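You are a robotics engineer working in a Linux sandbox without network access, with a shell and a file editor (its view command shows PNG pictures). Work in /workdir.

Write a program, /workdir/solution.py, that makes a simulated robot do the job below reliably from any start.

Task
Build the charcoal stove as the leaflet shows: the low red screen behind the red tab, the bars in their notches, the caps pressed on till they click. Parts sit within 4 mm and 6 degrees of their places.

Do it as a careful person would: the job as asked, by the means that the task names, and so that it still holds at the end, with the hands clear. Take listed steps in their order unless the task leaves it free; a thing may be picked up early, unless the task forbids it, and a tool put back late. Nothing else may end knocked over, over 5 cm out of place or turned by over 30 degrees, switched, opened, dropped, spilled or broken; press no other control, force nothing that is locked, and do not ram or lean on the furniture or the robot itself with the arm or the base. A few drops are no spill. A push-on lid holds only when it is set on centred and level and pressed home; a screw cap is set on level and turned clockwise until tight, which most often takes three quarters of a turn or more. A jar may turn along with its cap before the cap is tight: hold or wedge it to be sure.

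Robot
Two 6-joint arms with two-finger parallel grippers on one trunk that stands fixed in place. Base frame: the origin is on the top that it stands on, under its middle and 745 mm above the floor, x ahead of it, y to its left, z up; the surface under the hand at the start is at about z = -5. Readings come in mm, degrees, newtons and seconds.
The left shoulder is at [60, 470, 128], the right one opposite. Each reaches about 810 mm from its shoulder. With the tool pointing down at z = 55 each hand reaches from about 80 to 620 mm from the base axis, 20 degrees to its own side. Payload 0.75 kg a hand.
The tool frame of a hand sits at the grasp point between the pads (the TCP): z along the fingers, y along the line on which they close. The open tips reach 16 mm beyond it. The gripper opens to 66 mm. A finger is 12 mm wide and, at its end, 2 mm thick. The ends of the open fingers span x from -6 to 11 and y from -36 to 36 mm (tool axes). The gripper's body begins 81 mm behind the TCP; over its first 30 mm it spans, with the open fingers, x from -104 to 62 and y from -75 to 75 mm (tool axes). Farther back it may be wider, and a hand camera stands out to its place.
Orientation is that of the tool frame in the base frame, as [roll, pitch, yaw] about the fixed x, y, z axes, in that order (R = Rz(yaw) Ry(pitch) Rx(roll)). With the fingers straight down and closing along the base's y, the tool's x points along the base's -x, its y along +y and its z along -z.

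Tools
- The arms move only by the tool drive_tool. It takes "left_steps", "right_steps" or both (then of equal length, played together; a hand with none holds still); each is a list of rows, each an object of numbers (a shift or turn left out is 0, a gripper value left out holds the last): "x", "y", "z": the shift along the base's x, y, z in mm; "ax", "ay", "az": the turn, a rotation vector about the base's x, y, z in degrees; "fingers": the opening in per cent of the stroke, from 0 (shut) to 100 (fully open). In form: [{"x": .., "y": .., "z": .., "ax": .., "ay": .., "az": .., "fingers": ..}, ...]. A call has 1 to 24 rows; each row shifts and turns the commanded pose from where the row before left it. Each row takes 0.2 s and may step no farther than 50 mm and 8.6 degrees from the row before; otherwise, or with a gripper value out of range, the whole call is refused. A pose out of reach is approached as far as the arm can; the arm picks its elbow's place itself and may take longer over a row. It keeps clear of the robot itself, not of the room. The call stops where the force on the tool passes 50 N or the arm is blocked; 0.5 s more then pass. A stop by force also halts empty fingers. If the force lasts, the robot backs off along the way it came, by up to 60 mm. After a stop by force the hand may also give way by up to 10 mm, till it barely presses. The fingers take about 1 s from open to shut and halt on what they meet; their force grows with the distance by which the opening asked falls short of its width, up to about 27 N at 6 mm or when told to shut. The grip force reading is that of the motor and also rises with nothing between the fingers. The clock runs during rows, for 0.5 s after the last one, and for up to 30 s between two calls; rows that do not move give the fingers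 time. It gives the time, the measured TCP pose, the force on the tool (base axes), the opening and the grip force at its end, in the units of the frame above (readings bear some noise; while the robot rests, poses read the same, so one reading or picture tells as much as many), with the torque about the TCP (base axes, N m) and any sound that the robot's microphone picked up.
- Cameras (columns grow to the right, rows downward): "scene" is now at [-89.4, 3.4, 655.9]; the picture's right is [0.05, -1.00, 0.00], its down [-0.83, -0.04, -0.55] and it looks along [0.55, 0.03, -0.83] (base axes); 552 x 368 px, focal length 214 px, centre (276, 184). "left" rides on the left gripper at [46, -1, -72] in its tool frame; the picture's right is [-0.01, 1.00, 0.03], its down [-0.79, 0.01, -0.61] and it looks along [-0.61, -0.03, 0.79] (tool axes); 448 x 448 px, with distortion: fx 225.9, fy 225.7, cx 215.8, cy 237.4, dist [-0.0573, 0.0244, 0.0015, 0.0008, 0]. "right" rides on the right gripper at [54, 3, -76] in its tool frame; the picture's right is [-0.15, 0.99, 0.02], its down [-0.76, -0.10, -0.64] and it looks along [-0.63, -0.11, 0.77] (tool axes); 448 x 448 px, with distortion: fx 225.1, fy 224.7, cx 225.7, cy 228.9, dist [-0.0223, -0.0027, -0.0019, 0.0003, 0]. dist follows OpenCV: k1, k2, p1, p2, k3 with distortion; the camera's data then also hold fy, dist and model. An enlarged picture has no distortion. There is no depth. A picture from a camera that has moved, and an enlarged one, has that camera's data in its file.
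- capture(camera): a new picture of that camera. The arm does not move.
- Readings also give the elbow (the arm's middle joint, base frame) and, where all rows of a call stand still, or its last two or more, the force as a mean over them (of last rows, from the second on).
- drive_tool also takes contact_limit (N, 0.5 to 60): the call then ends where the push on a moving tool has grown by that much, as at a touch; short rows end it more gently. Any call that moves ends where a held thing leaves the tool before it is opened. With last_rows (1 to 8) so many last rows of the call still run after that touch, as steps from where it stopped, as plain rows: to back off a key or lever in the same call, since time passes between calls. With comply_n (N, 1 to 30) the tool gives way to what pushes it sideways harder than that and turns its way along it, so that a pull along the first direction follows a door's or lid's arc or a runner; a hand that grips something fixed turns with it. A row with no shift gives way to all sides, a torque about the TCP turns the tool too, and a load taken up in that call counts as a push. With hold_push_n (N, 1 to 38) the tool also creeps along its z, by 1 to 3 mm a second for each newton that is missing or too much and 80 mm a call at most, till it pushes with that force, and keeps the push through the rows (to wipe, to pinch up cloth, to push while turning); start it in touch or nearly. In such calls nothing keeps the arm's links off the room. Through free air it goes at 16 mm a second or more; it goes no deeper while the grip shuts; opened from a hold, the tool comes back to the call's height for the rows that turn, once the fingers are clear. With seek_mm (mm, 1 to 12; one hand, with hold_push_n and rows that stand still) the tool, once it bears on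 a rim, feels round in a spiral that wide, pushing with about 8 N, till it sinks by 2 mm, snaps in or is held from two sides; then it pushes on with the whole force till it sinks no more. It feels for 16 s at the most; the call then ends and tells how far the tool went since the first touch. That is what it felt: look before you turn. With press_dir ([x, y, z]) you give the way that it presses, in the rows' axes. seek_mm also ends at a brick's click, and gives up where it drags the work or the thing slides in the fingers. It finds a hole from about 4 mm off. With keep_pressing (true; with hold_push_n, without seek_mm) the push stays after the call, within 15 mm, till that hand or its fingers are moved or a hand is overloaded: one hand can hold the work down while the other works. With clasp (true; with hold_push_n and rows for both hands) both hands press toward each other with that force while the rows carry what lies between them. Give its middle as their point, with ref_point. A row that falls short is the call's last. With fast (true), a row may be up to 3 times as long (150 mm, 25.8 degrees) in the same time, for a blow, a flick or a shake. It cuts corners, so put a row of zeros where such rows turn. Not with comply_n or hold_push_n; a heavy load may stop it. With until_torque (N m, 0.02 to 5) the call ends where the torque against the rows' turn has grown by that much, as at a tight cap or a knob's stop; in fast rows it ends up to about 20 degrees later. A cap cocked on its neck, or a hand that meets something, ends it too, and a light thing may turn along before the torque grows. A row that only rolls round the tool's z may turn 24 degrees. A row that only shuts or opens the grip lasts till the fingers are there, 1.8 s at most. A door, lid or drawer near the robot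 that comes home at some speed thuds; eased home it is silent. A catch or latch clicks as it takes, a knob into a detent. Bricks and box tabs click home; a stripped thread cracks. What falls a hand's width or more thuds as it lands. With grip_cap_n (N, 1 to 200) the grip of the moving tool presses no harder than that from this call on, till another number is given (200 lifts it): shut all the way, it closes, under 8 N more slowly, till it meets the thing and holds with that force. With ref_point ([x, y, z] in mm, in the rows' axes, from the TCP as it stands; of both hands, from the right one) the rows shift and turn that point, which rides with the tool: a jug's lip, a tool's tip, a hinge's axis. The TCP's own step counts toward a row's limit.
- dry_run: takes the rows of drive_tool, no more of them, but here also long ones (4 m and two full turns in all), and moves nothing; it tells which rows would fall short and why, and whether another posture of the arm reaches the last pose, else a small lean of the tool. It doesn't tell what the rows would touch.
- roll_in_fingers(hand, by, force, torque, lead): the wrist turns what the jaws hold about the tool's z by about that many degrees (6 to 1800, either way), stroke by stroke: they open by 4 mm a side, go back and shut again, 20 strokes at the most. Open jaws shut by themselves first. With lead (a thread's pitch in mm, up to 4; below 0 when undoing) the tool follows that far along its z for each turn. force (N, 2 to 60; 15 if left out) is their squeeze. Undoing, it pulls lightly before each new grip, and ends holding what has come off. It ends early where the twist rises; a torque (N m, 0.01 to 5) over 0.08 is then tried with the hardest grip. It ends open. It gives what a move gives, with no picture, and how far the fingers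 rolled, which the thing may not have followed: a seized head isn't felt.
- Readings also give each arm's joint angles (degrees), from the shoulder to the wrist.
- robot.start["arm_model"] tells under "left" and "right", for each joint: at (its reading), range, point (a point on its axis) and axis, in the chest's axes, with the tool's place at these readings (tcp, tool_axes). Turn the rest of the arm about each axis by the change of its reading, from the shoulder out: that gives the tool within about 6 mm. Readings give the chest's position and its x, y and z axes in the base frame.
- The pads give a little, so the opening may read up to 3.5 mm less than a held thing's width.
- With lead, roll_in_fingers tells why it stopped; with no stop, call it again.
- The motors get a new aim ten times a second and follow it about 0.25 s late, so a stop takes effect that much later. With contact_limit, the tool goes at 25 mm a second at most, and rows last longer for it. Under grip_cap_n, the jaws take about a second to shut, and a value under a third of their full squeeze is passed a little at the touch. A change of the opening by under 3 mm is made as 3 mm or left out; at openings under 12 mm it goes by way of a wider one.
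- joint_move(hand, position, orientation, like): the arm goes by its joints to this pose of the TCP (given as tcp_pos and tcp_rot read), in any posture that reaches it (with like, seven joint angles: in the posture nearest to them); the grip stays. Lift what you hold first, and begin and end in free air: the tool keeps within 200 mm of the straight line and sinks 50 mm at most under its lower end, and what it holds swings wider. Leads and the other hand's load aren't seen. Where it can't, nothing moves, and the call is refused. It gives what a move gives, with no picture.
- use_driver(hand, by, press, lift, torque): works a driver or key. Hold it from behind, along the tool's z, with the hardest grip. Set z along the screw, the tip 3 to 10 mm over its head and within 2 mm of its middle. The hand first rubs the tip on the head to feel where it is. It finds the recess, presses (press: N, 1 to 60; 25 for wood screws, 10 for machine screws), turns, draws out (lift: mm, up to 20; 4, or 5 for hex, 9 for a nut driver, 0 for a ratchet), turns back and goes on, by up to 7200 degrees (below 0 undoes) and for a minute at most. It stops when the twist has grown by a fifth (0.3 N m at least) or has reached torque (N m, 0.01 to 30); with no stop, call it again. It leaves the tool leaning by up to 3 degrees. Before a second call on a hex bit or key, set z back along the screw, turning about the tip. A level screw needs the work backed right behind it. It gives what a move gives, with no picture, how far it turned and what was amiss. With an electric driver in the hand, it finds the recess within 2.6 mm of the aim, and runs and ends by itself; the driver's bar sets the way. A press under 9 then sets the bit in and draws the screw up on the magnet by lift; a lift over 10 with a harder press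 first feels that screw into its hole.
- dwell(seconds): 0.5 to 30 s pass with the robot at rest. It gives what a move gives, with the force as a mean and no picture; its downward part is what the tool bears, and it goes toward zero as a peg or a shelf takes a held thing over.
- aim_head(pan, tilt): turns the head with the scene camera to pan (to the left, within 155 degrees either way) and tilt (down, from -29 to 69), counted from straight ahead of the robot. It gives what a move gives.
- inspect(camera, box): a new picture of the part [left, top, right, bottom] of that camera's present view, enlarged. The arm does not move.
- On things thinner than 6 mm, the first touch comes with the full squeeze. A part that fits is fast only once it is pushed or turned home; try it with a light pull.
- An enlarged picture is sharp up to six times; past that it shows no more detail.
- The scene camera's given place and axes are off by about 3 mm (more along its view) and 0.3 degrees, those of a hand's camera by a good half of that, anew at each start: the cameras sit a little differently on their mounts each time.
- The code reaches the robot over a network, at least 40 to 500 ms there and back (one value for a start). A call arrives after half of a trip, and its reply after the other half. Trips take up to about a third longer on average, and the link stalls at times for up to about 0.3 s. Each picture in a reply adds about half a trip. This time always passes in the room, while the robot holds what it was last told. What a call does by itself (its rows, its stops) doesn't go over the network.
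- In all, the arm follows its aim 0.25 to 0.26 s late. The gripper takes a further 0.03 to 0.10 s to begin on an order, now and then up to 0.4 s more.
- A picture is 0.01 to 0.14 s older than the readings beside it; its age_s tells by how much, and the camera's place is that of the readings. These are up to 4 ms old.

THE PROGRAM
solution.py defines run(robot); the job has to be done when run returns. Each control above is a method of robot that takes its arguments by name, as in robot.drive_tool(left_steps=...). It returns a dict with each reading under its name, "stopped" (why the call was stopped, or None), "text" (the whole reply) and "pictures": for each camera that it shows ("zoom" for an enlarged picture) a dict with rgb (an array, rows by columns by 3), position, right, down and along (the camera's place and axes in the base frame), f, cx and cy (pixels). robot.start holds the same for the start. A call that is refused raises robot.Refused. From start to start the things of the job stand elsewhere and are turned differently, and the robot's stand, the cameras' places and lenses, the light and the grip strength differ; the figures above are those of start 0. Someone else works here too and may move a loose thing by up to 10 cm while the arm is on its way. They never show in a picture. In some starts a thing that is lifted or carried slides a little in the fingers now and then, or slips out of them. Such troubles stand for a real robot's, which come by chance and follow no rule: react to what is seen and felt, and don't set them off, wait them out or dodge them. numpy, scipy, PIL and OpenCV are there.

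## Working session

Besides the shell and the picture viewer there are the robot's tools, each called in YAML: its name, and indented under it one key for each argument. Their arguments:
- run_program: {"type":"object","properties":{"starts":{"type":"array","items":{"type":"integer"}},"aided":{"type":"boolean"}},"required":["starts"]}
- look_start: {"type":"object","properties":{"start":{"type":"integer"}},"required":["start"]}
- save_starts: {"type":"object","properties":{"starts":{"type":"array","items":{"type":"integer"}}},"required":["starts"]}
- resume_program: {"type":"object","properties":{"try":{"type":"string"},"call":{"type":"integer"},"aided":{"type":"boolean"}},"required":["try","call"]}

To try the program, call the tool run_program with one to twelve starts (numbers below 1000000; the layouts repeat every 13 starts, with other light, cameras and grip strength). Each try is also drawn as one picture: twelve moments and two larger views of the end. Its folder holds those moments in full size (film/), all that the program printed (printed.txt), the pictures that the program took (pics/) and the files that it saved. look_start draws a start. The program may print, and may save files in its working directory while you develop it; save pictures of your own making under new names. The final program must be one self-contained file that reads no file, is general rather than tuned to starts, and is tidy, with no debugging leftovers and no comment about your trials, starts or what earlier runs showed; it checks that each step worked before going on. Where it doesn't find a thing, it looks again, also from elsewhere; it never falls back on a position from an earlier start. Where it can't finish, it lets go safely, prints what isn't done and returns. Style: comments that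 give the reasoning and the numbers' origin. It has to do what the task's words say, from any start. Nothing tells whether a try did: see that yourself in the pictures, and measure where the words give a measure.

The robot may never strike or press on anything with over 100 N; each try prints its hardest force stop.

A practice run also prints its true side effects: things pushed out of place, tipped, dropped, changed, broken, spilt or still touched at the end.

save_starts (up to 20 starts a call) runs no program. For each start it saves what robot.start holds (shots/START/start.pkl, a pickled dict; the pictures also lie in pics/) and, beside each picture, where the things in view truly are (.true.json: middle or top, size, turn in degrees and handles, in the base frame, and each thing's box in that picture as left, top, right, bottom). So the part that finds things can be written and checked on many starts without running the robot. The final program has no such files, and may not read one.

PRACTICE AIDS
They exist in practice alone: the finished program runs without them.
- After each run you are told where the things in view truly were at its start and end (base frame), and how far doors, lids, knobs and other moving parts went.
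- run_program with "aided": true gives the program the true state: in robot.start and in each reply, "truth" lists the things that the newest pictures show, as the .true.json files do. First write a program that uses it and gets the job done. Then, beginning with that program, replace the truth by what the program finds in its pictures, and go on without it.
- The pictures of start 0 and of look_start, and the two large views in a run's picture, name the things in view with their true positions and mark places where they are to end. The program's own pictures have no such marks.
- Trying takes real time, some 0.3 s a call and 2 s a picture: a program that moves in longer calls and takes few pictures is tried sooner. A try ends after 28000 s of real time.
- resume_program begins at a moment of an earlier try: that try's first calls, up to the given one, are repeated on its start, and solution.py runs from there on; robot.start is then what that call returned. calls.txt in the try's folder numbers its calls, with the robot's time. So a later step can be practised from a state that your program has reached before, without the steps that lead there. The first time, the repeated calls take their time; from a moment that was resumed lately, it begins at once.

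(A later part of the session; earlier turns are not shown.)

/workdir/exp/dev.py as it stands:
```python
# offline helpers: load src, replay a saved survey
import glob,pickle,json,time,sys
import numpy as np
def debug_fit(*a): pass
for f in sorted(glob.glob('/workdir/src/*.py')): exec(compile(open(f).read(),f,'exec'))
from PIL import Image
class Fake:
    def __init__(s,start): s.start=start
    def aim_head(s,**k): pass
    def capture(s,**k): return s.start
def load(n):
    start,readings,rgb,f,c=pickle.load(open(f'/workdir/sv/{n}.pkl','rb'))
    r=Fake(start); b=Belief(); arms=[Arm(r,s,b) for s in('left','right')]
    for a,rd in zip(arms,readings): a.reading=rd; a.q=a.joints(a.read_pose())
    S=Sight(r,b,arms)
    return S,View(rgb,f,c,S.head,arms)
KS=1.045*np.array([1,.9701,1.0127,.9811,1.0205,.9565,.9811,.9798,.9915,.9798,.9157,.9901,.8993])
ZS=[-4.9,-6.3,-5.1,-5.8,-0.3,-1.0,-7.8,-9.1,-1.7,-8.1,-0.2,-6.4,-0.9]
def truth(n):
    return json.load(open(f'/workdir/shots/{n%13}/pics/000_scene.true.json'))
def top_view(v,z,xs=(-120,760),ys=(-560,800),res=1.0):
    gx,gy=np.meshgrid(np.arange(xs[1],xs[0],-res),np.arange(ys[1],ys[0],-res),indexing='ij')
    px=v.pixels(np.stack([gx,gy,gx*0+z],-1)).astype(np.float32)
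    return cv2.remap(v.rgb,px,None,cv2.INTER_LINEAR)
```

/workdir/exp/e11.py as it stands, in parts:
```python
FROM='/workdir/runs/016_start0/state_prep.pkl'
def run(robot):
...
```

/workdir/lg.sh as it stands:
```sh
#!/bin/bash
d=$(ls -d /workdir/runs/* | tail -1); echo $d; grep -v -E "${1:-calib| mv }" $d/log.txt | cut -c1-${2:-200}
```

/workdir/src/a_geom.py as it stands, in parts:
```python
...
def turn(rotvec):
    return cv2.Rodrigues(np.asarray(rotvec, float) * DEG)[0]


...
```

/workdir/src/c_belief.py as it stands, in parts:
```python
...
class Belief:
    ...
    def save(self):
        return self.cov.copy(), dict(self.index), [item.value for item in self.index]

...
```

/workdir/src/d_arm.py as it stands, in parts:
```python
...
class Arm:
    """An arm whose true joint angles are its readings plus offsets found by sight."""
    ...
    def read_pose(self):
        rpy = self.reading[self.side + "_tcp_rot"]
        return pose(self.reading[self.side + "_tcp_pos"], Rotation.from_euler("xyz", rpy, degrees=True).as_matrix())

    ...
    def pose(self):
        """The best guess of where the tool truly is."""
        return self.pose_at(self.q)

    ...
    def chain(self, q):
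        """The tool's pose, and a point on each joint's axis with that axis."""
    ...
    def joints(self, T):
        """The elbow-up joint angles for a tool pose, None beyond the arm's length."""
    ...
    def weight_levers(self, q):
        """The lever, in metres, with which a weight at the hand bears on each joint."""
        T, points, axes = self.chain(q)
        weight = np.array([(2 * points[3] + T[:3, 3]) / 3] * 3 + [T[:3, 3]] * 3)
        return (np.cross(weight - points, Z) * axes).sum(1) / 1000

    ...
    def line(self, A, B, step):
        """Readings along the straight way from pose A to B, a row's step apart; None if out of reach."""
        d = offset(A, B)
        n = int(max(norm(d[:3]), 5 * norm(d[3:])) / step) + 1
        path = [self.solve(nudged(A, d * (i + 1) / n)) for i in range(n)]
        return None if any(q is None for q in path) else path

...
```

```bash
cd /workdir; ./lg.sh
```

```text
/workdir/runs/020_start0
[63] plan right grate -> right grate left [315. 451.  -5.] {'width': 12, 'slack': 20, 'tilt': 0, 'cost': 0.0, 'tips': array([ 0.,  0., 22.])} 0.001
[63] plantime 0.223
[65]    fit#18 grate left q=0.92 zz=0.3 
[65] seen [ 0.32 -0.09 -0.03  0.06 -0.07  0.02] [2.11 1.61 0.32 0.12 0.11 0.19] est-true [-6.47  0.25 -0.51] yaw 0.6 tilt 0.1/0
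[69] grip 12.2 12.523 27.2 [-0.23 -0.31  1.06  0.06  0.09 -0.31]
[74]    fit#19 grate left+scene q=0.93 zz=4.2 
[74]    fit#20 base left+scene q=0.93 zz=0.7 
[74] inhand [ 0.08  0.1  -5.33  0.13 -0.88 -0.03] [0.16 0.17 0.45 0.17 0.1  0.25] est-true [-5.62  0.19 -0.  ] yaw 0.1 tilt 1.7/2
[80]    fit#21 grate left+scene q=0.97 zz=1.7 
[80]    fit#22 base left+scene q=0.95 zz=0.5 
[80] inhand [-0.04 -0.03  0.06  0.03 -0.01 -0.01] [0.16 0.17 0.45 0.15 0.11 0.25] est-true [-6.1   0.08  0.22] yaw 0.1 tilt 0.1/0
[80] probe [-0.37 -0.47 -7.96 -0.42 -0.38 -7.74]
[80] CHECKPOINT in_right_grate
[81] home 4 [ 0.05 -0.83 -0.01 -0.03 -0.67 -0.06] [2.3, -3.2, 8.9] 
[86]    fit#23 grate left+scene q=0.96 zz=4.0 
[86] placed 0.957 [ 0.12 -1.34  0.06  0.09 -1.27  0.53] est-true [-5.65  0.18 -0.14] yaw 0.2 tilt 0.2/0
[86] CHECKPOINT s0
[86] plan left grate -> left grate left [303. 310.  -5.] {'width': 12, 'slack': 20, 'tilt': 0, 'cost': 0.0, 'tips': array([ 0.,  0., 22.])} 0.001
[86] plantime 0.111
[89]    fit#24 grate left q=0.89 zz=1.0 
[89] seen [ 0.42 -0.21 -0.05  0.17 -0.03  0.05] [1.85 1.62 0.29 0.12 0.11 0.19] est-true [-7.02 -0.56 -0.24] yaw -0.1 tilt 0.2/0
[96] grip 12.2 12.52 27.2 [-1.43 -0.02 -0.8   0.2  -0.5   0.11]
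[100]    fit#25 grate left+scene q=0.91 zz=0.6 
[100]    fit#26 base+grate left+scene q=0.92 zz=2.3 
[100] inhand [-0.01  0.18  0.28  0.26  0.04  0.09] [0.15 0.16 0.44 0.16 0.1  0.24] est-true [-5.76 -0.34  0.22] yaw 0.0 tilt 0.2/0
[104]    fit#27 grate left+scene q=0.96 zz=1.8 
[104]    fit#28 base+grate left+scene q=0.92 zz=5.8 
[104] inhand [ 0.02  0.06  0.02  0.01  0.04 -0.04] [0.15 0.16 0.44 0.14 0.1  0.24] est-true [-5.97  0.22 -0.55] yaw -0.0 tilt 0.1/0
[104] probe [-0.94  0.28 -9.6  -1.23  0.88 -9.53]
[104] CHECKPOINT in_left_grate
[105] home 4 [ 0.68 -1.28  0.    0.5  -0.91 -0.33] [1.3, -1.9, 9.2] 
[110]    fit#29 grate left+scene q=0.96 zz=1.7 
[110] placed 0.964 [-0.46 -0.93  0.21 -0.72 -0.38  0.36] est-true [-6.52 -0.02 -0.23] yaw -0.0 tilt 0.1/0
[110] CHECKPOINT s1
[110] plan back left post -> way station right [ 382. -165.    6.] {'width': 20, 'slack': 18, 'tilt': 0, 'cost': 0.0, 'tips': array([ 0,  0, 65])} 3.001
[110] plantime 1.069
[113]    fit#30 post right q=0.94 zz=4.5 
[113] seen [ 0.89  0.33 -0.39  0.06  0.11  2.67] [1.29 1.35 0.35 0.16 0.11 0.32] est-true [-5.4  -0.17  0.27] yaw -0.3 tilt 0.0/0
[117] grip 20.2 20.87 26.9 [ 0.88  0.28 -0.2  -0.08  0.03  0.32]
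[121]    fit#31 post right+scene q=0.95 zz=0.3 
[121]    fit#32 base+grate+grate right+scene q=0.89 zz=0.4 
[121] inhand [ 0.31 -0.09 -0.57 -0.4   0.23  0.27] [0.2  0.24 0.58 0.18 0.07 0.52] est-true [-5.13  0.52 -1.63] yaw -0.4 tilt 0.4/0
[125]    fit#33 post right+scene q=0.93 zz=0.4 
[125]    fit#34 base+grate+grate right+scene q=0.95 zz=0.2 
[125] inhand [-0.22 -0.    0.19  0.07  0.1   0.31] [0.19 0.27 0.57 0.18 0.07 0.45] est-true [-5.91 -0.85 -0.71] yaw 0.5 tilt 0.2/0
[125] probe [-0.02 -0.98 -0.7  -0.14 -0.86 -0.79]
[125] CHECKPOINT in_way_station
[126] home 4 [-0.24 -0.64 -0.73 -0.19 -0.69 -0.78] [0.3, 0.0, 9.0] 
[131]    fit#35 post right+scene q=0.93 zz=4.3 
[131] placed 0.928 [ 0.13 -0.17 -1.06  0.19 -0.23 -1.06] est-true [-5.9  -0.15 -1.12] yaw 0.0 tilt 0.1/0
[131] CHECKPOINT s2w
[131] plan back left post -> back left post left [140. -40.  -6.] {'width': 20, 'slack': 18, 'tilt': 0, 'cost': 0.0, 'tips': array([ 0,  0, 65])} 0.001
[131] plantime 0.415
[137]    fit#36 post left q=0.93 zz=0.6 
[137] seen [-0.11 -0.16 -0.29 -0.01  0.03 -0.59] [0.92 0.89 0.41 0.1  0.11 0.3 ] est-true [-5.99 -0.29 -1.42] yaw -0.6 tilt 0.1/0
[147] grip 20.5 20.864 27.1 [-0.07  1.13  0.49 -0.48  0.27  0.09]
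[151]    fit#37 post left+scene q=0.89 zz=2.0 
[151]    fit#38 base+grate+grate left+scene q=0.90 zz=5.2 
[151] inhand [-0.01 -0.16  0.74 -1.11  0.24  0.21] [0.18 0.18 0.46 0.07 0.13 0.43] est-true [-6.44  0.14 -0.21] yaw 0.4 tilt 0.6/0
[157]    fit#39 post left+scene q=0.94 zz=0.3 
[157]    fit#40 base+grate+grate left+scene q=0.93 zz=2.3 
[157] inhand [ 0.13  0.04 -0.18 -0.05 -0.17 -0.09] [0.24 0.18 0.46 0.07 0.18 0.39] est-true [-6.05  0.53 -0.64] yaw 0.0 tilt 0.2/0
[157] probe [ 0.54 -0.4  -9.1   0.49 -0.44 -9.06]
[157] CHECKPOINT in_back_left_post
[158] home 4 [ 0.64 -0.26 -0.64  0.58 -0.32 -0.67] [3.6, -1.6, 14.4] 
[163]    fit#41 post left+scene q=0.94 zz=0.9 
[163] placed 0.935 [ 0.36 -0.2  -0.75  0.34 -0.21 -0.77] est-true [-6.9  -0.17 -1.28] yaw 0.1 tilt 0.1/0
[163] CHECKPOINT s2
[163] plan back right post -> back right post right [ 352. -357.    6.] {'width': 20, 'slack': 18, 'tilt': -24, 'cost': 1.190082644628099, 'tips': array([ 0,  0, 65])} 1.327
[163] plantime 0.247
[168]    fit#42 post right q=0.92 zz=3.7 
[168] seen [ 0.13  0.06 -0.66  0.06 -0.07  0.44] [1.11 0.95 0.36 0.1  0.19 0.53] est-true [-5.35  0.28 -0.22] yaw -0.4 tilt 0.1/0
[173] grip 20.5 20.863 27.4 [ 0.34 -0.1   0.8   0.1  -0.18 -0.04]
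[178]    fit#43 post right+scene q=0.96 zz=2.7 
[178]    fit#44 base+grate+grate+post right+scene q=0.91 zz=11.0 
[178] inhand [-0.08 -0.28  0.42  0.05  0.13 -0.14] [0.28 0.21 0.43 0.12 0.12 0.48] est-true [-6.11  0.09 -0.85] yaw -0.3 tilt 0.5/1
[184]    fit#45 post right+scene q=0.93 zz=2.5 
[184]    fit#46 base+grate+grate+post right+scene q=0.90 zz=3.1 
[184] inhand [-0.12  0.06  0.33 -0.3   0.05 -0.62] [0.3  0.2  0.43 0.12 0.12 0.39] est-true [-5.96 -0.17  0.27] yaw -1.5 tilt 0.0/0
[184] probe [-0.1  -0.69 -9.32  0.14 -0.45 -9.3 ]
[184] CHECKPOINT in_back_right_post
[185] home 4 [ 0.36  0.33 -0.4   0.59  0.56 -0.19] [6.3, 3.8, 10.7] 
[190]    fit#47 post right+scene q=0.98 zz=2.7 
[190] placed 0.979 [ 0.58 -0.72 -0.54  0.75 -0.56 -0.68] est-true [-5.61 -0.03 -0.97] yaw -0.3 tilt 0.3/0
[190] CHECKPOINT s3
[190] plan front left post -> way station right [ 362. -293.    6.] {'width': 20, 'slack': 18, 'tilt': 0, 'cost': 0.0, 'tips': array([ 0,  0, 65])} 3.001
[190] plantime 0.969
[193]    fit#48 post right q=0.95 zz=1.0 
[193] seen [ 0.03  0.17 -0.26  0.    0.05  0.82] [0.87 0.91 0.34 0.16 0.1  0.31] est-true [-5.27  0.48  0.17] yaw 0.1 tilt 0.0/0
[198] grip 20.5 20.867 26.9 [ 0.58 -0.69  0.36  0.18 -0.09  0.18]
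[202]    fit#49 post right+scene q=0.89 zz=0.4 
[202]    fit#50 base+grate+grate+post+post right+scene q=0.87 zz=0.1 
[202] inhand [-0.04 -0.01 -0.18  0.45  0.14  0.41] [0.19 0.23 0.51 0.16 0.07 0.52] est-true [-6.06  0.1  -1.61] yaw 0.3 tilt 0.6/1
[207]    fit#51 post right+scene q=0.85 zz=0.1 
[207]    fit#52 base+grate+grate+post+post right+scene q=0.91 zz=0.5 
[207] inhand [-0.05 -0.05  0.06  0.03  0.02  0.16] [0.18 0.27 0.51 0.18 0.07 0.46] est-true [-6.41  0.54 -1.08] yaw 0.4 tilt 0.0/0
[207] probe [ 0.63 -0.45 -0.97  0.55 -0.36 -0.96]
[207] CHECKPOINT in_way_station
[208] home 4 [ 0.53 -0.35 -0.97  0.45 -0.27 -0.96] [0.4, 3.3, 13.2] 
[213]    fit#53 post right+scene q=0.93 zz=3.9 
[213] placed 0.934 [ 0.37 -0.49 -1.04  0.5  -0.61 -1.05] est-true [-6.7   0.57 -1.23] yaw -0.2 tilt 0.2/0
[213] CHECKPOINT s4w
[213] plan front left post -> front left post left [140. -41.  -6.] {'width': 20, 'slack': 18, 'tilt': 0, 'cost': 0.0, 'tips': array([ 0,  0, 65])} 0.001
[213] plantime 0.261
[219]    fit#54 post left q=0.94 zz=2.3 
[219] seen [ 0.47 -0.3  -0.49  0.12  0.06 -0.1 ] [0.75 0.73 0.41 0.1  0.11 0.3 ] est-true [-6.17  0.11 -1.71] yaw -0.3 tilt 0.0/0
[228] grip 20.5 20.865 27.1 [ 0.11 -0.81 -0.82  0.34  0.07 -0.06]
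[232]    fit#55 post left+scene q=0.95 zz=3.3 
[232]    fit#56 base+grate+grate+post+post left+scene q=0.91 zz=1.1 
[232] inhand [-0.24  0.14  0.95  1.04  0.05 -0.07] [0.2  0.17 0.47 0.06 0.14 0.49] est-true [-5.99 -0.09 -1.26] yaw -0.2 tilt 1.8/2
[239]    fit#57 post left+scene q=0.94 zz=0.2 
[239]    fit#58 base+grate+grate+post+post left+scene q=0.93 zz=1.2 
[239] inhand [ 0.43  0.02 -0.22 -0.09 -0.61 -0.1 ] [0.34 0.17 0.47 0.07 0.23 0.45] est-true [-5.95  0.77 -1.54] yaw -0.1 tilt 0.7/0
[239] probe [  0.25  -0.31 -10.88   0.35  -0.42 -11.14]
[239] CHECKPOINT in_front_left_post
[240] home 4 [ 0.41 -0.39 -0.97  0.45 -0.44 -0.9 ] [-1.2, 3.2, 18.8] 
[245]    fit#59 post left+scene q=0.98 zz=2.2 
[245] placed 0.983 [ 0.69  0.13 -1.21  0.7   0.12 -1.1 ] est-true [-6.52  0.08 -1.63] yaw 0.1 tilt 0.2/0
[245] CHECKPOINT s4
[245] plan front right post -> front right post right [ 371. -230.    6.] {'width': 20, 'slack': 18, 'tilt': 0, 'cost': 0.0, 'tips': array([ 0,  0, 65])} 0.001
[245] plantime 0.185
[250]    fit#60 post right q=0.97 zz=3.6 
[250] seen [ 0.08  1.15 -0.24  0.    0.    6.62] [0.72 0.82 0.34 0.16 0.1  0.31] est-true [-5.22  0.36  0.21] yaw -0.1 tilt 0.1/0
[255] grip 20.3 20.867 27.5 [ 0.72 -0.32  0.3   0.11 -0.04  0.1 ]
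[259]    fit#61 post right+scene q=0.94 zz=0.7 
[259]    fit#62 base+grate+grate+post+post+post right+scene q=0.92 zz=2.4 
[259] inhand [-0.35 -0.01  0.27  0.25  0.29  0.02] [0.17 0.17 0.48 0.15 0.07 0.44] est-true [-6.44  0.04 -0.56] yaw 0.4 tilt 0.6/1
[264]    fit#63 post right+scene q=0.93 zz=0.2 
[264]    fit#64 base+grate+grate+post+post+post right+scene q=0.94 zz=2.0 
[264] inhand [ 0.09 -0.03 -0.03  0.04 -0.08  0.12] [0.17 0.21 0.48 0.19 0.07 0.41] est-true [-5.84  0.14 -0.61] yaw 0.2 tilt 0.1/0
[264] probe [-0.08 -0.38 -7.27 -0.1  -0.37 -7.29]
[264] CHECKPOINT in_front_right_post
[265] home 4 [-0.18  0.71 -0.67 -0.21  0.74 -0.64] [2.5, 5.2, 10.3] 
[270]    fit#65 post right+scene q=0.99 zz=1.3 
[270] placed 0.987 [-0.04 -0.43 -0.85  0.03 -0.49 -0.85] est-true [-5.91  0.14 -1.14] yaw -0.1 tilt 0.2/0
[270] CHECKPOINT s5
[270] plan back tall screen -> back tall screen left [554. 370.   7.] {'width': 2, 'slack': 18, 'tilt': 24, 'cost': 0.16000000000000003, 'tips': array([ 0.,  0., 67.])} 0.617
[270] plantime 0.075
[276]    fit#66 tall screen left q=0.97 zz=0.2 
[276] seen [-0.47  0.39  0.07  0.05 -0.   -0.19] [1.17 1.1  0.42 0.12 0.21 0.15] est-true [-6.87  0.07  0.  ] yaw -0.3 tilt 2.8/3
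[285] grip 1.6 2.087 27.0 [-0.11 -0.05  1.64  0.19  0.17 -0.07]
[290]    fit#67 tall screen left+scene q=0.92 zz=0.8 
[290]    fit#68 base+grate+grate+post+post+post+post left+scene q=0.91 zz=1.9 
[290] inhand [-1.11  0.1  -0.11  0.06  0.24  0.08] [0.27 0.21 0.43 0.13 0.14 0.21] est-true [-6.28  0.47 -0.31] yaw -0.1 tilt 1.2/1
[298]    fit#69 tall screen left+scene q=0.94 zz=0.7 
[298]    fit#70 base+grate+grate+post+post+post+post left+scene q=0.89 zz=9.5 
[298] inhand [ 0.35  0.07  0.26  0.2   0.45 -0.01] [0.29 0.21 0.44 0.12 0.14 0.2 ] est-true [-5.79  0.72 -0.19] yaw 0.6 tilt 0.1/0
[298] probe [ 0.55  3.27 -0.68  0.54  5.26 -0.76]
[306]    fit#71 tall screen left+scene q=0.94 zz=0.3 
[306]    fit#72 base+grate+grate+post+post+post+post left+scene q=0.89 zz=13.4 
[306] inhand [-0.35 -0.03  0.24  0.07  0.4   0.01] [0.29 0.21 0.44 0.13 0.15 0.2 ] est-true [-6.39  0.39  0.19] yaw 0.1 tilt 0.2/0
[306] probe [ 1.19  3.96 -0.47  1.19  3.88 -0.39]
[313]    fit#73 tall screen left+scene q=0.93 zz=0.2 
[313]    fit#74 base+grate+grate+post+post+post+post left+scene q=0.90 zz=5.7 
[313] inhand [-0.29 -0.03 -0.19 -0.11  0.58  0.02] [0.29 0.21 0.43 0.13 0.14 0.2 ] est-true [-6.25  0.08  0.14] yaw 0.0 tilt 0.1/0
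[313] probe [ 0.95  3.51 -0.44  0.94  3.8  -0.63]
[322]    fit#75 tall screen left+scene q=0.82 zz=1.2 
[322]    fit#76 base+grate+grate+post+post+post+post left+scene q=0.90 zz=9.1 
[322] inhand [ 0.48  0.05 -0.55 -0.28 -0.    0.01] [0.29 0.21 0.42 0.13 0.15 0.2 ] est-true [-5.88  0.32 -0.43] yaw -0.0 tilt 0.9/1
[322] probe [  0.8    0.63 -17.98   0.81   1.08 -20.13]
[322] CHECKPOINT in_back_tall_screen
[323] home 4 [-2.04 -4.   -0.73 -2.04 -4.51  0.03] [-1.1, 5.3, 18.7] 
[328]    fit#77 tall screen left+scene q=0.92 zz=2.9 
[328] placed 0.92 [-0.49 -1.24  0.68 -0.48 -1.4   0.5 ] est-true [-6.42  1.37 -0.03] yaw 0.2 tilt 0.0/0
[328] CHECKPOINT s6
[328] plan right notched screen -> way station left [512. 373.   8.] {'width': 2, 'slack': 18, 'tilt': 12, 'cost': 0.0, 'tips': array([ 0.,  0., 67.])} 4.414
[328] plantime 0.241
[332]    fit#78 notched screen left q=0.97 zz=0.1 
[332] seen [-0.32  0.05  0.04 -0.28 -0.03 -0.19] [0.82 1.3  0.37 0.62 0.2  0.14] est-true [-6.49 -0.76  0.15] yaw -0.2 tilt 3.2/3
[343] grip 1.6 2.087 27.2 [-0.4   1.2   0.52  0.   -0.07 -0.12]
[348]    fit#79 notched screen left+scene q=0.90 zz=1.2 
[348]    fit#80 base+grate+grate+post+post+post+post+tall screen left+scene q=0.91 zz=2.6 
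[348] inhand [-0.84  0.11  0.41 -0.09  0.03 -0.06] [0.22 0.16 0.47 0.08 0.12 0.22] est-true [-6.67  0.6   0.32] yaw 0.2 tilt 0.7/1
[356]    fit#81 notched screen left+scene q=0.88 zz=0.4 
[356]    fit#82 base+grate+grate+post+post+post+post+tall screen left+scene q=0.87 zz=3.4 
[356] inhand [ 0.07  0.03  0.06 -0.01 -0.1   0.02] [0.23 0.16 0.46 0.08 0.13 0.22] est-true [-6.66 -0.13  0.74] yaw 0.1 tilt 0.8/1
[356] probe [ -3.69  -1.58 -12.48  -3.67  -1.65  -9.48]
[356] CHECKPOINT in_way_station
[357] home 4 [0.39 4.04 3.5  0.44 4.8  7.96] [-1.5, 5.6, 32.3] 
[358] home 10 [0.79 4.62 3.82 0.82 5.18 7.56] [-4.2, 8.6, 40.9] 
[363]    fit#83 notched screen left+scene q=0.84 zz=4.2 
[363] placed 0.836 [1.26 1.01 0.95 1.27 0.71 1.25] est-true [-6.5   0.42  0.56] yaw 0.2 tilt 0.0/0
[363] CHECKPOINT s7w
[363] plan right notched screen -> right notched screen right [241.  86.  38.] {'width': 2, 'slack': 18, 'tilt': 24, 'cost': 0.16000000000000003, 'tips': array([ 0.,  0., 67.])} 1.184
[363] plantime 0.16
[369]    fit#84 notched screen right q=0.94 zz=1.9 
[369] seen [-0.94  2.01  0.12  1.53 -0.02  0.  ] [0.57 0.43 0.43 0.12 0.25 0.1 ] est-true [-7.22 -0.52  0.67] yaw 0.2 tilt 1.5/0
[375] grip 1.6 2.086 27.1 [ 0.32  0.8  -0.84  0.04 -0.25 -0.15]
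[380]    fit#85 notched screen right+scene q=0.94 zz=0.1 
[380]    fit#86 base+grate+grate+post+post+post+post+tall screen right+scene q=0.91 zz=1.8 
[380] inhand [-0.06 -0.11 -0.07  0.09  0.27 -0.07] [3.25 0.22 1.75 0.13 1.95 0.22] est-true [-7.46  0.78  1.72] yaw 0.2 tilt 0.3/0
[385]    fit#87 notched screen right+scene q=0.80 zz=0.6 
[385]    fit#88 base+grate+grate+post+post+post+post+tall screen right+scene q=0.91 zz=3.1 
[385] inhand [-2.2   0.01  0.02  0.01  1.97  0.04] [3.69 0.22 1.73 0.13 2.24 0.22] est-true [-6.17  0.63  2.32] yaw 0.3 tilt 1.9/0
[385] probe [ -1.34  -0.87  -5.29  -1.46  -0.16 -11.75]
[385] CHECKPOINT in_right_notched_screen
[386] home 4 [ 1.29 -0.35  1.71  1.27  0.59  2.86] [1.1, 2.2, 6.1] 
[387] home 10 [2.67 0.45 0.09 2.61 2.09 3.84] [1.3, 5.3, 13.5] 
[392]    fit#89 notched screen right+scene q=0.82 zz=0.5 
[392] placed 0.825 [-0.11 -0.6  -0.58 -0.13  0.44  1.23] est-true [-5.98  0.09 -0.08] yaw 0.4 tilt 0.5/0
[392] CHECKPOINT s7
[392] plan left notched screen -> left notched screen left [594. 367.   8.] {'width': 2, 'slack': 18, 'tilt': 12, 'cost': 0.0, 'tips': array([ 0.,  0., 67.])} 0.05
[392] plantime 0.115
[397]    fit#90 notched screen left q=0.92 zz=1.3 
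[397] seen [ 0.37 -2.39 -0.03 -0.07 -0.01  0.28] [0.85 0.93 0.37 0.12 0.2  0.13] est-true [-7.97  0.29  0.28] yaw -0.1 tilt 2.2/3
[408] grip 2.0 2.086 26.6 [  3.37  -6.24 -11.95   1.76   0.09   0.07]
[412]    fit#91 notched screen left+scene q=0.81 zz=2.6 
[412]    fit#92 base+grate+grate+post+post+post+post+tall screen+notched screen left+scene q=0.90 zz=6.8 
[412] inhand [-0.92  0.24 -3.9  -0.08 -1.35  0.02] [0.52 0.17 0.53 0.09 0.31 0.22] est-true [-8.7  -0.56  1.85] yaw -0.3 tilt 2.2/2
[417]    fit#93 notched screen left+scene q=0.89 zz=3.0 
[417]    fit#94 base+grate+grate+post+post+post+post+tall screen+notched screen left+scene q=0.90 zz=2.3 
[417] inhand [-0.01  0.16 -0.28  0.46 -0.53 -0.12] [0.5  0.16 0.52 0.08 0.3  0.22] est-true [-9.03  0.33  1.45] yaw 0.0 tilt 0.3/0
[417] probe [-3.26  2.37  0.65 -3.26  1.92  0.95]
[423]    fit#95 notched screen left+scene q=0.89 zz=1.5 
[423]    fit#96 base+grate+grate+post+post+post+post+tall screen+notched screen left+scene q=0.90 zz=4.9 
[423] inhand [ 0.04  0.    0.29 -0.25  0.26  0.03] [0.54 0.16 0.54 0.08 0.31 0.22] est-true [-9.23 -0.3   2.67] yaw 0.2 tilt 0.4/0
[423] probe [-0.24 -0.43 -9.45 -0.24 -0.32 -8.61]
[423] CHECKPOINT in_left_notched_screen
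[424] home 4 [-0.89 -5.63  4.68 -0.98 -3.99 -0.47] [-11.9, 10.0, 23.8] 
[425] home 10 [-2.   -5.26  3.1  -2.08 -4.62 -2.45] [-13.0, 12.6, 33.6] 
[430]    fit#97 notched screen left+scene q=0.91 zz=2.3 
[430] placed 0.915 [ 0.87 -1.59  0.9   0.84  0.6   0.81] est-true [-6.95  0.21  0.28] yaw -0.2 tilt 0.1/0
[430] CHECKPOINT s8
[430] plan front low screen -> front low screen left [471. 376.   8.] {'width': 2, 'slack': 18, 'tilt': 0, 'cost': 0.16000000000000003, 'tips': array([ 0.,  0., 22.])} 0.161
[430] plantime 0.097
[433]    fit#98 low screen left q=0.95 zz=13.2 
[433] seen [-0.65 -4.75 -0.13  4.98  0.    0.11] [1.49 0.85 0.41 0.13 0.2  0.13] est-true [-8.65  0.17 -0.42] yaw 0.2 tilt 5.4/5
[443] grip 1.6 2.087 27.0 [-0.44  1.61 -0.42 -0.19  0.    0.16]
[447]    fit#99 low screen left+scene q=0.98 zz=0.7 
[447]    fit#100 base+grate+grate+post+post+post+post+tall screen+notched screen+notched screen left+scene q=0.90 zz=5.5 
[447] inhand [-0.7   0.23  1.13 -0.2   0.06 -0.02] [0.23 0.13 0.47 0.08 0.15 0.22] est-true [-7.14 -0.2   1.06] yaw 0.5 tilt 0.2/0
[455]    fit#101 low screen left+scene q=0.99 zz=0.1 
[455]    fit#102 base+grate+grate+post+post+post+post+tall screen+notched screen+notched screen left+scene q=0.88 zz=7.0 
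[455] inhand [-0.18  0.03  0.54  0.04  0.01 -0.02] [0.25 0.13 0.45 0.09 0.15 0.22] est-true [-7.36  0.42  1.22] yaw 0.4 tilt 1.1/1
[455] probe [ -1.98  -1.44 -18.13  -1.94  -1.86 -14.35]
[455] CHECKPOINT in_front_low_screen
[456] home 4 [ 1.21  0.46 -1.29  1.24  0.94  2.38] [-7.3, 13.3, 33.7] 
[461]    fit#103 low screen left+scene q=0.95 zz=1.2 
[461] placed 0.948 [0.21 0.36 0.38 0.21 0.65 0.87] est-true [-7.4   1.51  0.82] yaw 0.2 tilt 0.3/0
[461] CHECKPOINT s9
[461] plan back bar -> back bar left [ 121. -222.   14.] {'width': 12, 'slack': 14, 'tilt': -36, 'cost': 1.44, 'tips': array([0., 0., 4.])} 1.988
[461] plantime 0.787
[464]    fit#104 bar left q=0.88 zz=2.7 
[464] seen [-0.04 -0.16 -0.36 -0.03 -0.03  0.15] [2.09 0.76 0.31 0.18 0.18 0.13] est-true [-5.98 -0.95  0.09] yaw 0.2 tilt 0.0/0
[473] grip 12.2 12.518 26.5 [ 2.47 -0.6   0.42  0.04  0.12  0.48]
[475] STOP stopped in row 2 (left hand): the force on the tool passed its limit at 50 N (the readings are from after the stop); the commanded pose is now the measured one
```

```bash
cd /workdir && grep " mv " runs/020_start0/log.txt | awk -F'[][]' '($2>=290 && $2<=300)||($2>=393&&$2<=410)||($2>=461)' | sed 's/  */ /g; s/\[ /[/g' | cut -c1-130
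```

```text
[291] mv l n=3 [5. -3.6 -11.2] err [-0.5 -1.1 -2.2] [-0.2 -0.5 -1.8] F [-5. 4. -2.] w 1.6
[292] mv l n=2 [0.5 1. 2.2] err [-2.1 0.6 7.5] [-0.8 -0.9 -0.8] F [15. -11. -0.] w 1.6
[293] mv l n=2 [2.1 -0.6 -7.5] err [-0.3 0.8 -4.7] [0.5 0.2 -0.7] F [-14. 11. -10.] w 1.6
[294] mv l n=1 [0.3 -0.8 4.7] err [-0.4 1. 2.9] [-0.1 -0.6 -0.1] F [13. -10. 0.] w 1.6
[295] mv l n=1 [0.4 -1. -2.9] err [-0.3 0.1 -1.5] [0.1 0. -0.1] F [-11. 7. -7.] w 1.6
[296] mv lT n=6 [0.3 -0.1 -16.5] err [-4. 0.3 8.2] [-0.4 -0. -0.5] F [11. -7. 13.] w 1.8
[299] mv l n=5 [0. 0. 16.] err [-2.2 1.4 0.4] [-0.1 -0.2 -0.2] F [0. -0. -9.] w 1.6
[300] mv l n=2 [6.2 -2.1 -6.7] err [-0.1 -1.5 -3.3] [0. 0.1 -0.1] F [-14. 10. -9.] w 1.6
[394] mv r n=25 [-22.5 -619.6 147.8] err [1.8 1.3 -5.2] [-0.2 -0.2 -0.1] F [6. -4. 5.] w 19.6
[395] mv l n=19 [312.5 -267.8 -188.3] err [1.8 -6.6 -2.3] [0.4 -1.2 -2. ] F [-19. 2. -3.] w 20.0
[399] mv l n=3 [1.1 3.6 -11.5] err [-5.3 -3.8 -13.7] [0.3 1.8 -1.1] F [3. 1. 4.] w 20.2
[400] mv l n=3 [5.3 3.8 13.7] err [-0.6 -1.8 15.7] [-0.1 -1.8 -0.4] F [6. -1. -4.] w 20.2
[401] mv l n=3 [0.6 1.8 -15.7] err [1. -0.6 4.5] [-0. -0.5 -0.2] F [-5. 0. 1.] w 20.2
[402] mv l n=1 [-1. 0.6 -4.5] err [-2.8 0.2 -9.1] [0.3 1.1 -0.1] F [4. -0. 4.] w 20.2
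[403] mv l n=4 [3.7 -8.2 -28.1] err [1.1 0.9 -6.9] [0.2 1.3 -0.7] F [2. 0. 3.] w 20.2
[404] mv l n=2 [-1.1 -0.9 6.9] err [-0.1 0.6 -7.8] [0.1 1.2 0.2] F [22. -2. 1.] w 20.2
[405] mv l n=2 [0.1 -0.6 7.8] err [-0.4 0.3 -3.3] [-0. 0.4 -0.4] F [21. -3. 1.] w 20.2
[406] mv l n=1 [0.4 -0.3 3.3] err [-0.5 0.2 -2. ] [-0. 0.2 -0.1] F [22. -2. -0.] w 20.2
[407] mv l n=1 [0.5 -0.2 2. ] err [6.4 -0.4 11.2] [-0.2 -1.7 0.1] F [1. -1. -6.] w 20.2
[409] mv l n=4 [0. 0. 30.] err [-2.5 1.1 1.5] [0.2 0.1 0.2] F [3. -1. -8.] w 2.0
[410] mv l n=16 [-245.3 -181.9 117.6] err [-7.8 5.6 -4.7] [1.6 0.2 0.5] F [2. -1. 2.] w 2.0
[462] mv l n=17 [-119.8 -262.7 -70.9] err [-9. 3.7 -11.3] [-0.4 0.2 -2. ] F [0. -2. 4.] w 19.6
[466] mv l n=3 [7.6 -14.8 -0.6] err [-1.6 2.8 0.1] [-0.4 0.1 -0.3] F [-3. 18. -0.] w 26.6
[467] mv l n=1 [1.6 -2.8 -0.1] err [-0. 1.8 -0.5] [-0.1 0. 0.2] F [-3. 19. -1.] w 26.6
[468] mv l n=3 [-1.8 -13.6 -15.9] err [-0.2 3.4 -0.4] [-0.1 -0.1 0.3] F [-4. 19. 1.] w 26.6
[469] mv l n=1 [0.2 -3.4 0.5] err [-0.7 3. -2.3] [-0.1 -0.3 -0.3] F [-4. 19. -0.] w 26.6
[470] mv l n=1 [0.7 -3. 2.3] err [-0.4 2.3 -2. ] [0.1 0. 0.1] F [-2. 21. -0.] w 26.6
[471] mv l n=1 [0.4 -2.3 2. ] err [-0.3 2.3 -2. ] [0.1 0. 0.1] F [-4. 17. 0.] w 26.6
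[472] mv l n=1 [0.3 -2.3 2. ] err [-0.3 2.3 -2. ] [0.1 0. 0.1] F [-3. 18. 1.] w 26.6
[474] mv l n=3 [0. 0. 20.] err [-0.7 6.1 -16.6] [1.2 0. -0.1] F [6. -44. -15.] w 12.2
[475] mv l n=18 [275.4 298.9 136.9] err [-274.3 -295.8 -139.6] [2.4 -0.4 -7.8] F [-2. 9. -1.] w 12.2
```

```bash
cd /workdir && python3 -c "
from PIL import Image
im=Image.open('runs/020_start0/film.png'); im.crop((0,600,1280,1000)).save('m1.png')"
```

```text
(no output)
```

View /workdir/m1.png

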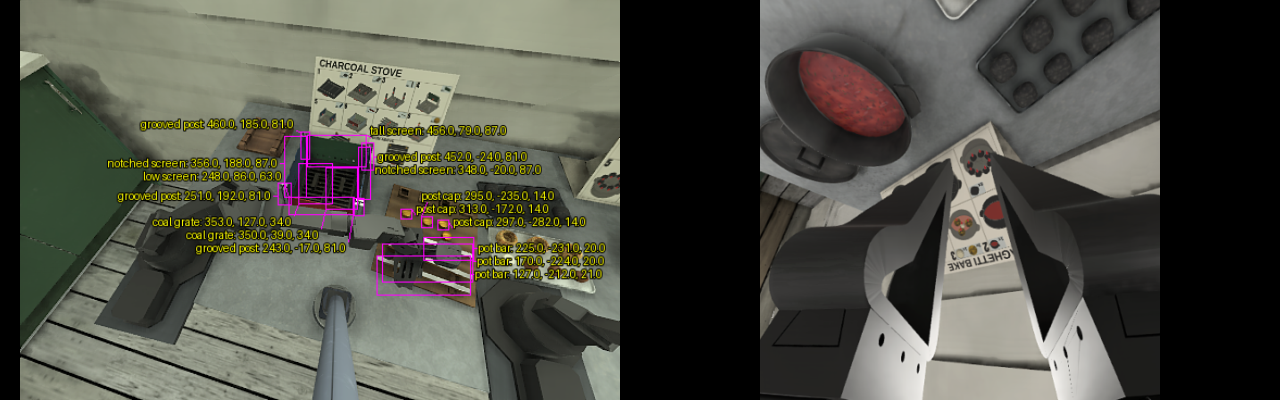

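```bash
cd /workdir && cat > exp/lagdata.py <<'EOF'
import sys
exec(open('/workdir/exp/dev.py').read())
def records(paths):
    for p,upto in paths:
        f=open(f'/workdir/runs/{p}/record.pkl','rb'); st=pickle.load(f)[2]
        if p==paths[0][0]: yield 'start',{},st
        n=0
        while n<upto:
            try: r=pickle.load(f)
            except EOFError: break
            n+=1; yield r
def lagdata(paths):
    out={'left':[],'right':[]}
    for i,(n,k,r) in enumerate(records(paths)):
        if n=='start':
            arms={s:Arm(Fake(r),s,Belief()) for s in out}; cmd={s:a.command for s,a in arms.items()}
        if n!='drive_tool': continue
        s='left' if 'left_steps' in k else 'right'; a=arms[s]; qs=[a.joints(cmd[s])]
        for row in k[s+'_steps']:
            cmd[s]=pose(cmd[s][:3,3]+[row.get(c,0) for c in 'xyz'],turn([row.get('a'+c,0) for c in 'xyz'])@cmd[s][:3,:3]); qs.append(a.joints(cmd[s]))
        q0=a.q; a.reading=r; a.q=a.joints(a.read_pose()); T,P,A=a.chain(a.q)
        F,M=np.array(r[s+'_force']),np.array(r[s+'_moment'])
        tau=(A*(np.cross((T[:3,3]-P)/1000,F)+M)).sum(1)
        out[s].append(dict(i=i,q0=q0,q=a.q,qs=qs,tau=tau,lev=a.weight_levers(a.q),F=F,w=a.opening,fing=any('fingers' in x for x in k[s+'_steps']),cmd=cmd[s],T=T,gf=r[s+'_grasp_force']))
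        if r['stopped']: cmd[s]=a.read_pose()
    return out,arms
EOF
cat > /tmp/b.py <<'EOF'
exec(open('/workdir/exp/lagdata.py').read())
D,arms=lagdata([('016_start0',63),('020_start0',999)])
pickle.dump(D,open('/tmp/D.pkl','wb'))
im=np.full((960,1500,3),255,np.uint8)
for c,s in enumerate(D):
    d=[x for x in D[s] if x['qs'][-1] is not None][:-1]
    lag=np.array([x['qs'][-1]-x['q'] for x in d]); tau=np.array([x['tau'] for x in d]); lev=np.array([x['lev'] for x in d]); I=np.array([x['i'] for x in d])
    for j in range(6):
        A=np.c_[tau[:,j],lev[:,j]]; dA=np.diff(A,axis=0); dl=np.diff(lag[:,j]); w=np.ones(len(dl))
        for _ in range(20):
            co=np.linalg.lstsq(dA*w[:,None],dl*w,rcond=1e-6)[0]; r=dl-dA@co; w=1/np.sqrt(1+(r/(1.5*np.median(abs(r))))**2)
        res=lag[:,j]-A@co
        print(s,j+1,co.round(3),'robust sd',round(1.48*np.median(abs(r))/1.414,3),'lag sd',lag[:,j].std().round(2))
        y0=80+j*160
        cv2.line(im,(0,y0),(1500,y0),(200,200,200))
        for i,v in zip(I,res): cv2.circle(im,(int(i*3),int(y0-v*40)),2,(255,0,0) if c else (0,0,255),-1)
for i in range(0,500,50): cv2.putText(im,str(i),(i*3,12),0,.4,(0,0,0))
Image.fromarray(im).save('/workdir/m1.png')
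print([ (x['i'],x['q'].round()) for x in D['left'] if x['i'] in (292,404,470,474)])
EOF
python3 /tmp/b.py
```

```text
left 1 [-0.017  0.   ] robust sd 0.073 lag sd 0.17
left 2 [-0.179 -2.701] robust sd 0.306 lag sd 0.98
left 3 [-0.136  2.747] robust sd 0.245 lag sd 0.55
left 4 [-0.182  3.761] robust sd 0.114 lag sd 0.19
left 5 [-0.012  2.08 ] robust sd 0.195 lag sd 0.55
left 6 [-1.545 -0.   ] robust sd 0.168 lag sd 0.27
right 1 [-0.05  0.  ] robust sd 0.122 lag sd 0.21
right 2 [-0.219 -1.341] robust sd 0.274 lag sd 0.82
right 3 [-0.102  3.175] robust sd 0.19 lag sd 0.5
right 4 [-0.12   7.267] robust sd 0.115 lag sd 0.29
right 5 [0.015 1.839] robust sd 0.228 lag sd 0.36
right 6 [-0.022  0.   ] robust sd 0.153 lag sd 0.35
[(292, array([ 37.,  28.,  51.,  22.,  84., 123.])), (404, array([ 6., 40., 57., 13., 80., 89.])), (470, array([ 82.,  53.,  49.,  17.,  43., -27.])), (474, array([ 81.,  52.,  50.,  16.,  44., -27.]))]
```

View /workdir/m1.png

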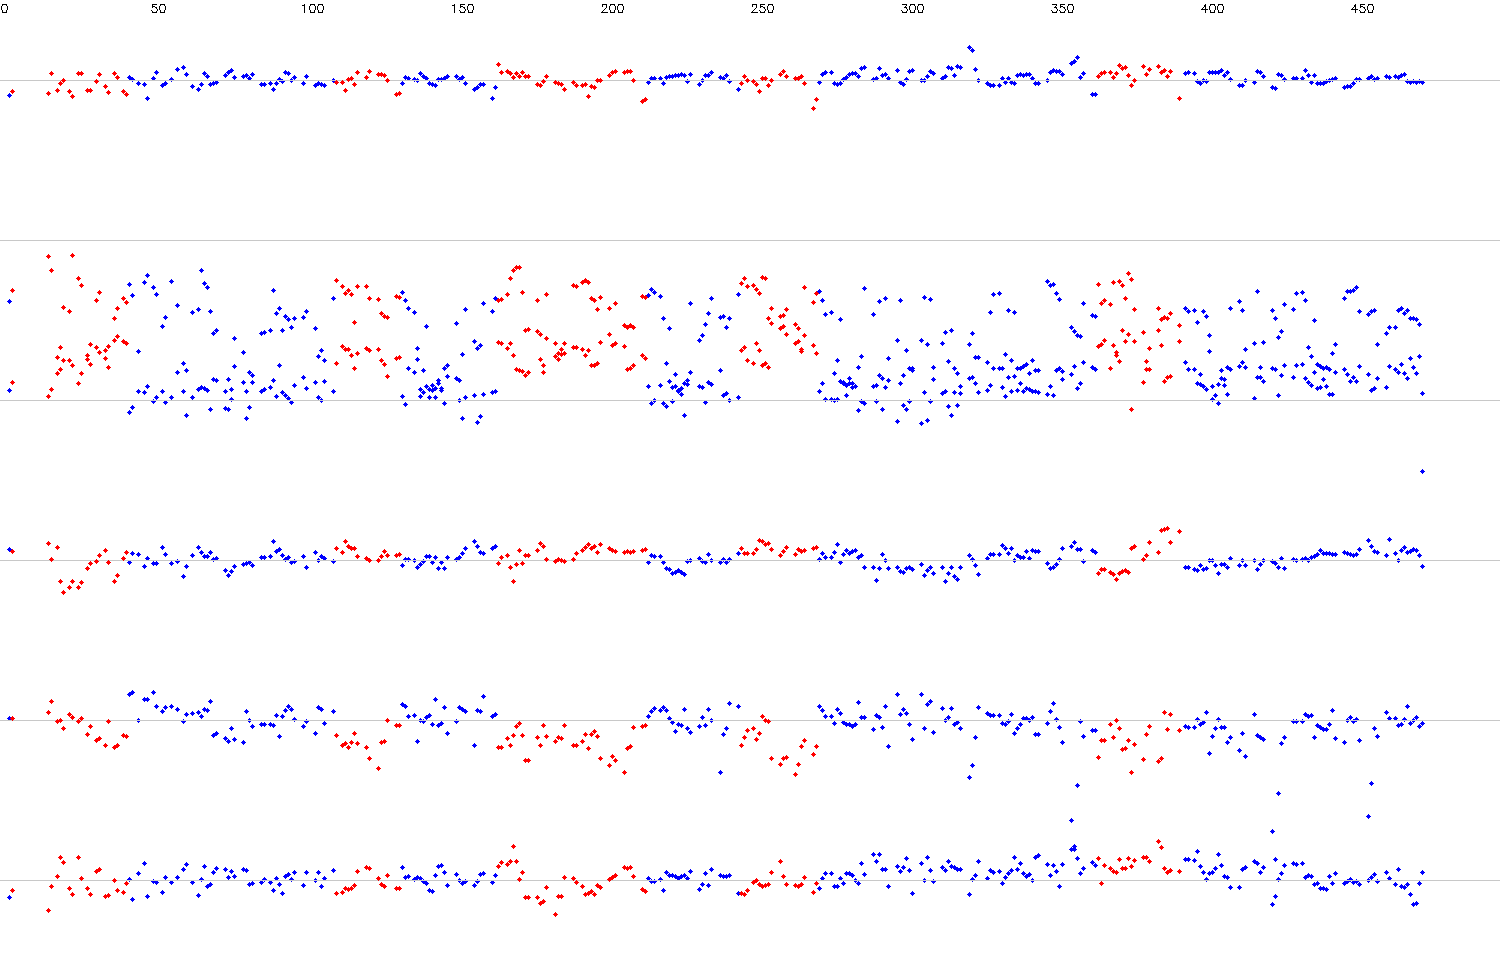

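```bash
cd /workdir && cat > /tmp/c.py <<'EOF'
exec(open('/workdir/exp/lagdata.py').read())
np.set_printoptions(precision=2,suppress=True,linewidth=200)
D=pickle.load(open('/tmp/D.pkl','rb'))
for x in D['left']:
    if x['i']>=462 or 399<=x['i']<=409: print(x['i'],'dq',(x['q']-x['q0'])[:5],'lag',(x['qs'][-1]-x['q'])[:5],'tau',x['tau'][:5].round(1))
im=np.full((900,1500,3),255,np.uint8)
for c,s in enumerate(D):
    d=[x for x in D[s] if x['qs'][-1] is not None][:-1]
    for n,j in enumerate((1,2,4)):
        x0=480+n*500-(200 if j==4 else 0); y0=150+450*c
        for v in range(-3,2): cv2.line(im,(n*500+10,y0-v*80),(n*500+490,y0-v*80),(220,220,220) if v else (0,0,0))
        for v in range(0,7): cv2.line(im,(x0-v*70,y0-100),(x0-v*70,y0+260),(220,220,220))
        for x in d:
            dq=(x['q']-x['q0'])[j]; dc=[b[j]-a[j] for a,b in zip(x['qs'],x['qs'][1:]) if a is not None and b is not None and abs(b[j]-a[j])>1e-6]
            if abs(dq)<.15 or not dc or np.sign(sum(dc[-3:]))!=np.sign(dq): continue
            cv2.circle(im,(int(x0+x['lev'][j]*700),int(y0-80*(x['qs'][-1]-x['q'])[j])),3,(255,0,0) if dq>0 else (0,0,255),-1 if x['gf']<15 else 1)
Image.fromarray(im).save('/workdir/m1.png')
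EOF
python3 /tmp/c.py
```

```text
399 dq [-0.06  1.53  2.1   0.34 -0.91] lag [-0.04 -0.24 -0.19 -0.08  0.  ] tau [-0.7 -2.1 -1.7 -0.1 -0.3]
400 dq [-0.25 -2.47 -1.14 -0.03 -0.1 ] lag [-0.1  -2.33 -0.44  0.06 -0.14] tau [-0.   2.2 -0.  -0.2 -1.4]
401 dq [-0.16  1.56 -0.65  0.06  0.34] lag [-0.01 -0.25 -0.61 -0.05 -0.11] tau [ 0.3 -0.5  0.8 -0.1  1.3]
402 dq [ 0.01  0.55  1.56 -0.13 -0.47] lag [-0.03 -0.12 -0.34 -0.08  0.18] tau [-0.1 -2.  -1.7  0.3 -0.4]
403 dq [ 0.69  2.54  2.18  0.21 -4.44] lag [ 0.19 -0.65  0.54  0.17 -0.85] tau [-0.3 -1.5 -1.1 -0.  -0.1]
404 dq [ 0.02 -0.55  1.19  0.1  -0.93] lag [ 0.2  -2.34  0.18  0.14 -0.39] tau [-0.9 -1.  -5.   0.1 -4.1]
405 dq [ 0.01 -0.75  0.49  0.05 -0.37] lag [ 0.21 -2.25 -0.06 -0.03 -0.18] tau [-0.5 -1.  -4.8  0.3 -3.9]
406 dq [ 0.02 -0.3   0.3  -0.01 -0.27] lag [ 0.2  -2.12 -0.3  -0.17  0.03] tau [-1.1 -0.3 -4.6 -0.1 -4. ]
407 dq [-0.01 -0.34 -1.86 -0.01  0.21] lag [ 0.22 -2.34 -0.49  0.06 -0.22] tau [ 0.4  3.   1.4 -0.1 -0.3]
408 dq [ 0.1  -0.24  0.15 -0.03  0.01] lag [ 0.12 -2.1  -0.65  0.09 -0.24] tau [-0.   0.4  1.2 -0.2  0.8]
409 dq [-0.01 -1.03 -4.23 -0.36  5.2 ] lag [ 0.18 -3.18 -0.26  0.03 -0.59] tau [ 0.   4.3  1.8 -0.2 -0.7]
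462 dq [ 16.93  29.3  -26.33  18.52 -35.18] lag [ 0.08 -0.28 -0.31  0.26 -0.02] tau [-0.  -2.8 -2.1  0.1 -0.6]
463 dq [ 0.02  0.24 -0.01 -0.41  0.17] lag [ 0.06 -0.52 -0.3   0.67 -0.19] tau [ 0.1 -0.6  1.7 -0.   1.3]
465 dq [-0.02 -0.    0.01  0.33  0.01] lag [ 0.08 -0.51 -0.31  0.34 -0.19] tau [ 0.7 -0.6  1.2 -0.1  1. ]
466 dq [ 0.03  2.64 -4.8  -2.42  1.08] lag [ 0.06 -0.38 -0.77  0.16 -0.39] tau [ 0.8  1.2  4.  -0.1  2.7]
467 dq [-0.01  0.41 -0.8  -0.75  0.49] lag [ 0.09 -0.47 -0.65  0.39 -0.37] tau [ 0.9  2.   4.6 -0.1  3. ]
468 dq [ 0.41  3.72 -3.99 -0.56  0.09] lag [ 0.11 -0.38 -0.77  0.44 -0.24] tau [1.1 1.  3.8 0.  2.8]
469 dq [ 0.01  0.28 -0.19  0.2  -0.03] lag [-0.05 -0.43 -0.96  0.36  0.06] tau [ 1.2  1.7  4.2 -0.2  3. ]
470 dq [-0.02  0.31 -0.75 -0.17  0.63] lag [-0.07 -0.62 -0.47  0.41 -0.35] tau [-0.   1.7  4.4 -0.3  3.1]
471 dq [-0.01  0.   -0.01  0.01  0.01] lag [-0.07 -0.57 -0.61  0.38 -0.26] tau [1.4 1.3 3.7 0.1 2.8]
472 dq [0. 0. 0. 0. 0.] lag [-0.08 -0.52 -0.73  0.37 -0.19] tau [0.9 0.9 3.5 0.  2.8]
473 dq [-0.02  0.17 -0.36  0.08  0.24] lag [-0.06 -0.68 -0.37  0.29 -0.42] tau [ 1.1  1.2  4.  -0.2  2.9]
474 dq [-0.01 -1.16  1.11 -0.41  1.26] lag [-0.04 -5.28 -0.21  0.01 -0.24] tau [-1.2  6.3 -3.9 -0.2 -5.9]
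475 dq [-0.05  0.04  0.02 -0.63  0.94] lag [-46.35 -35.18  35.46  20.9   16.28] tau [0.7 1.7 2.8 0.  2. ]
```

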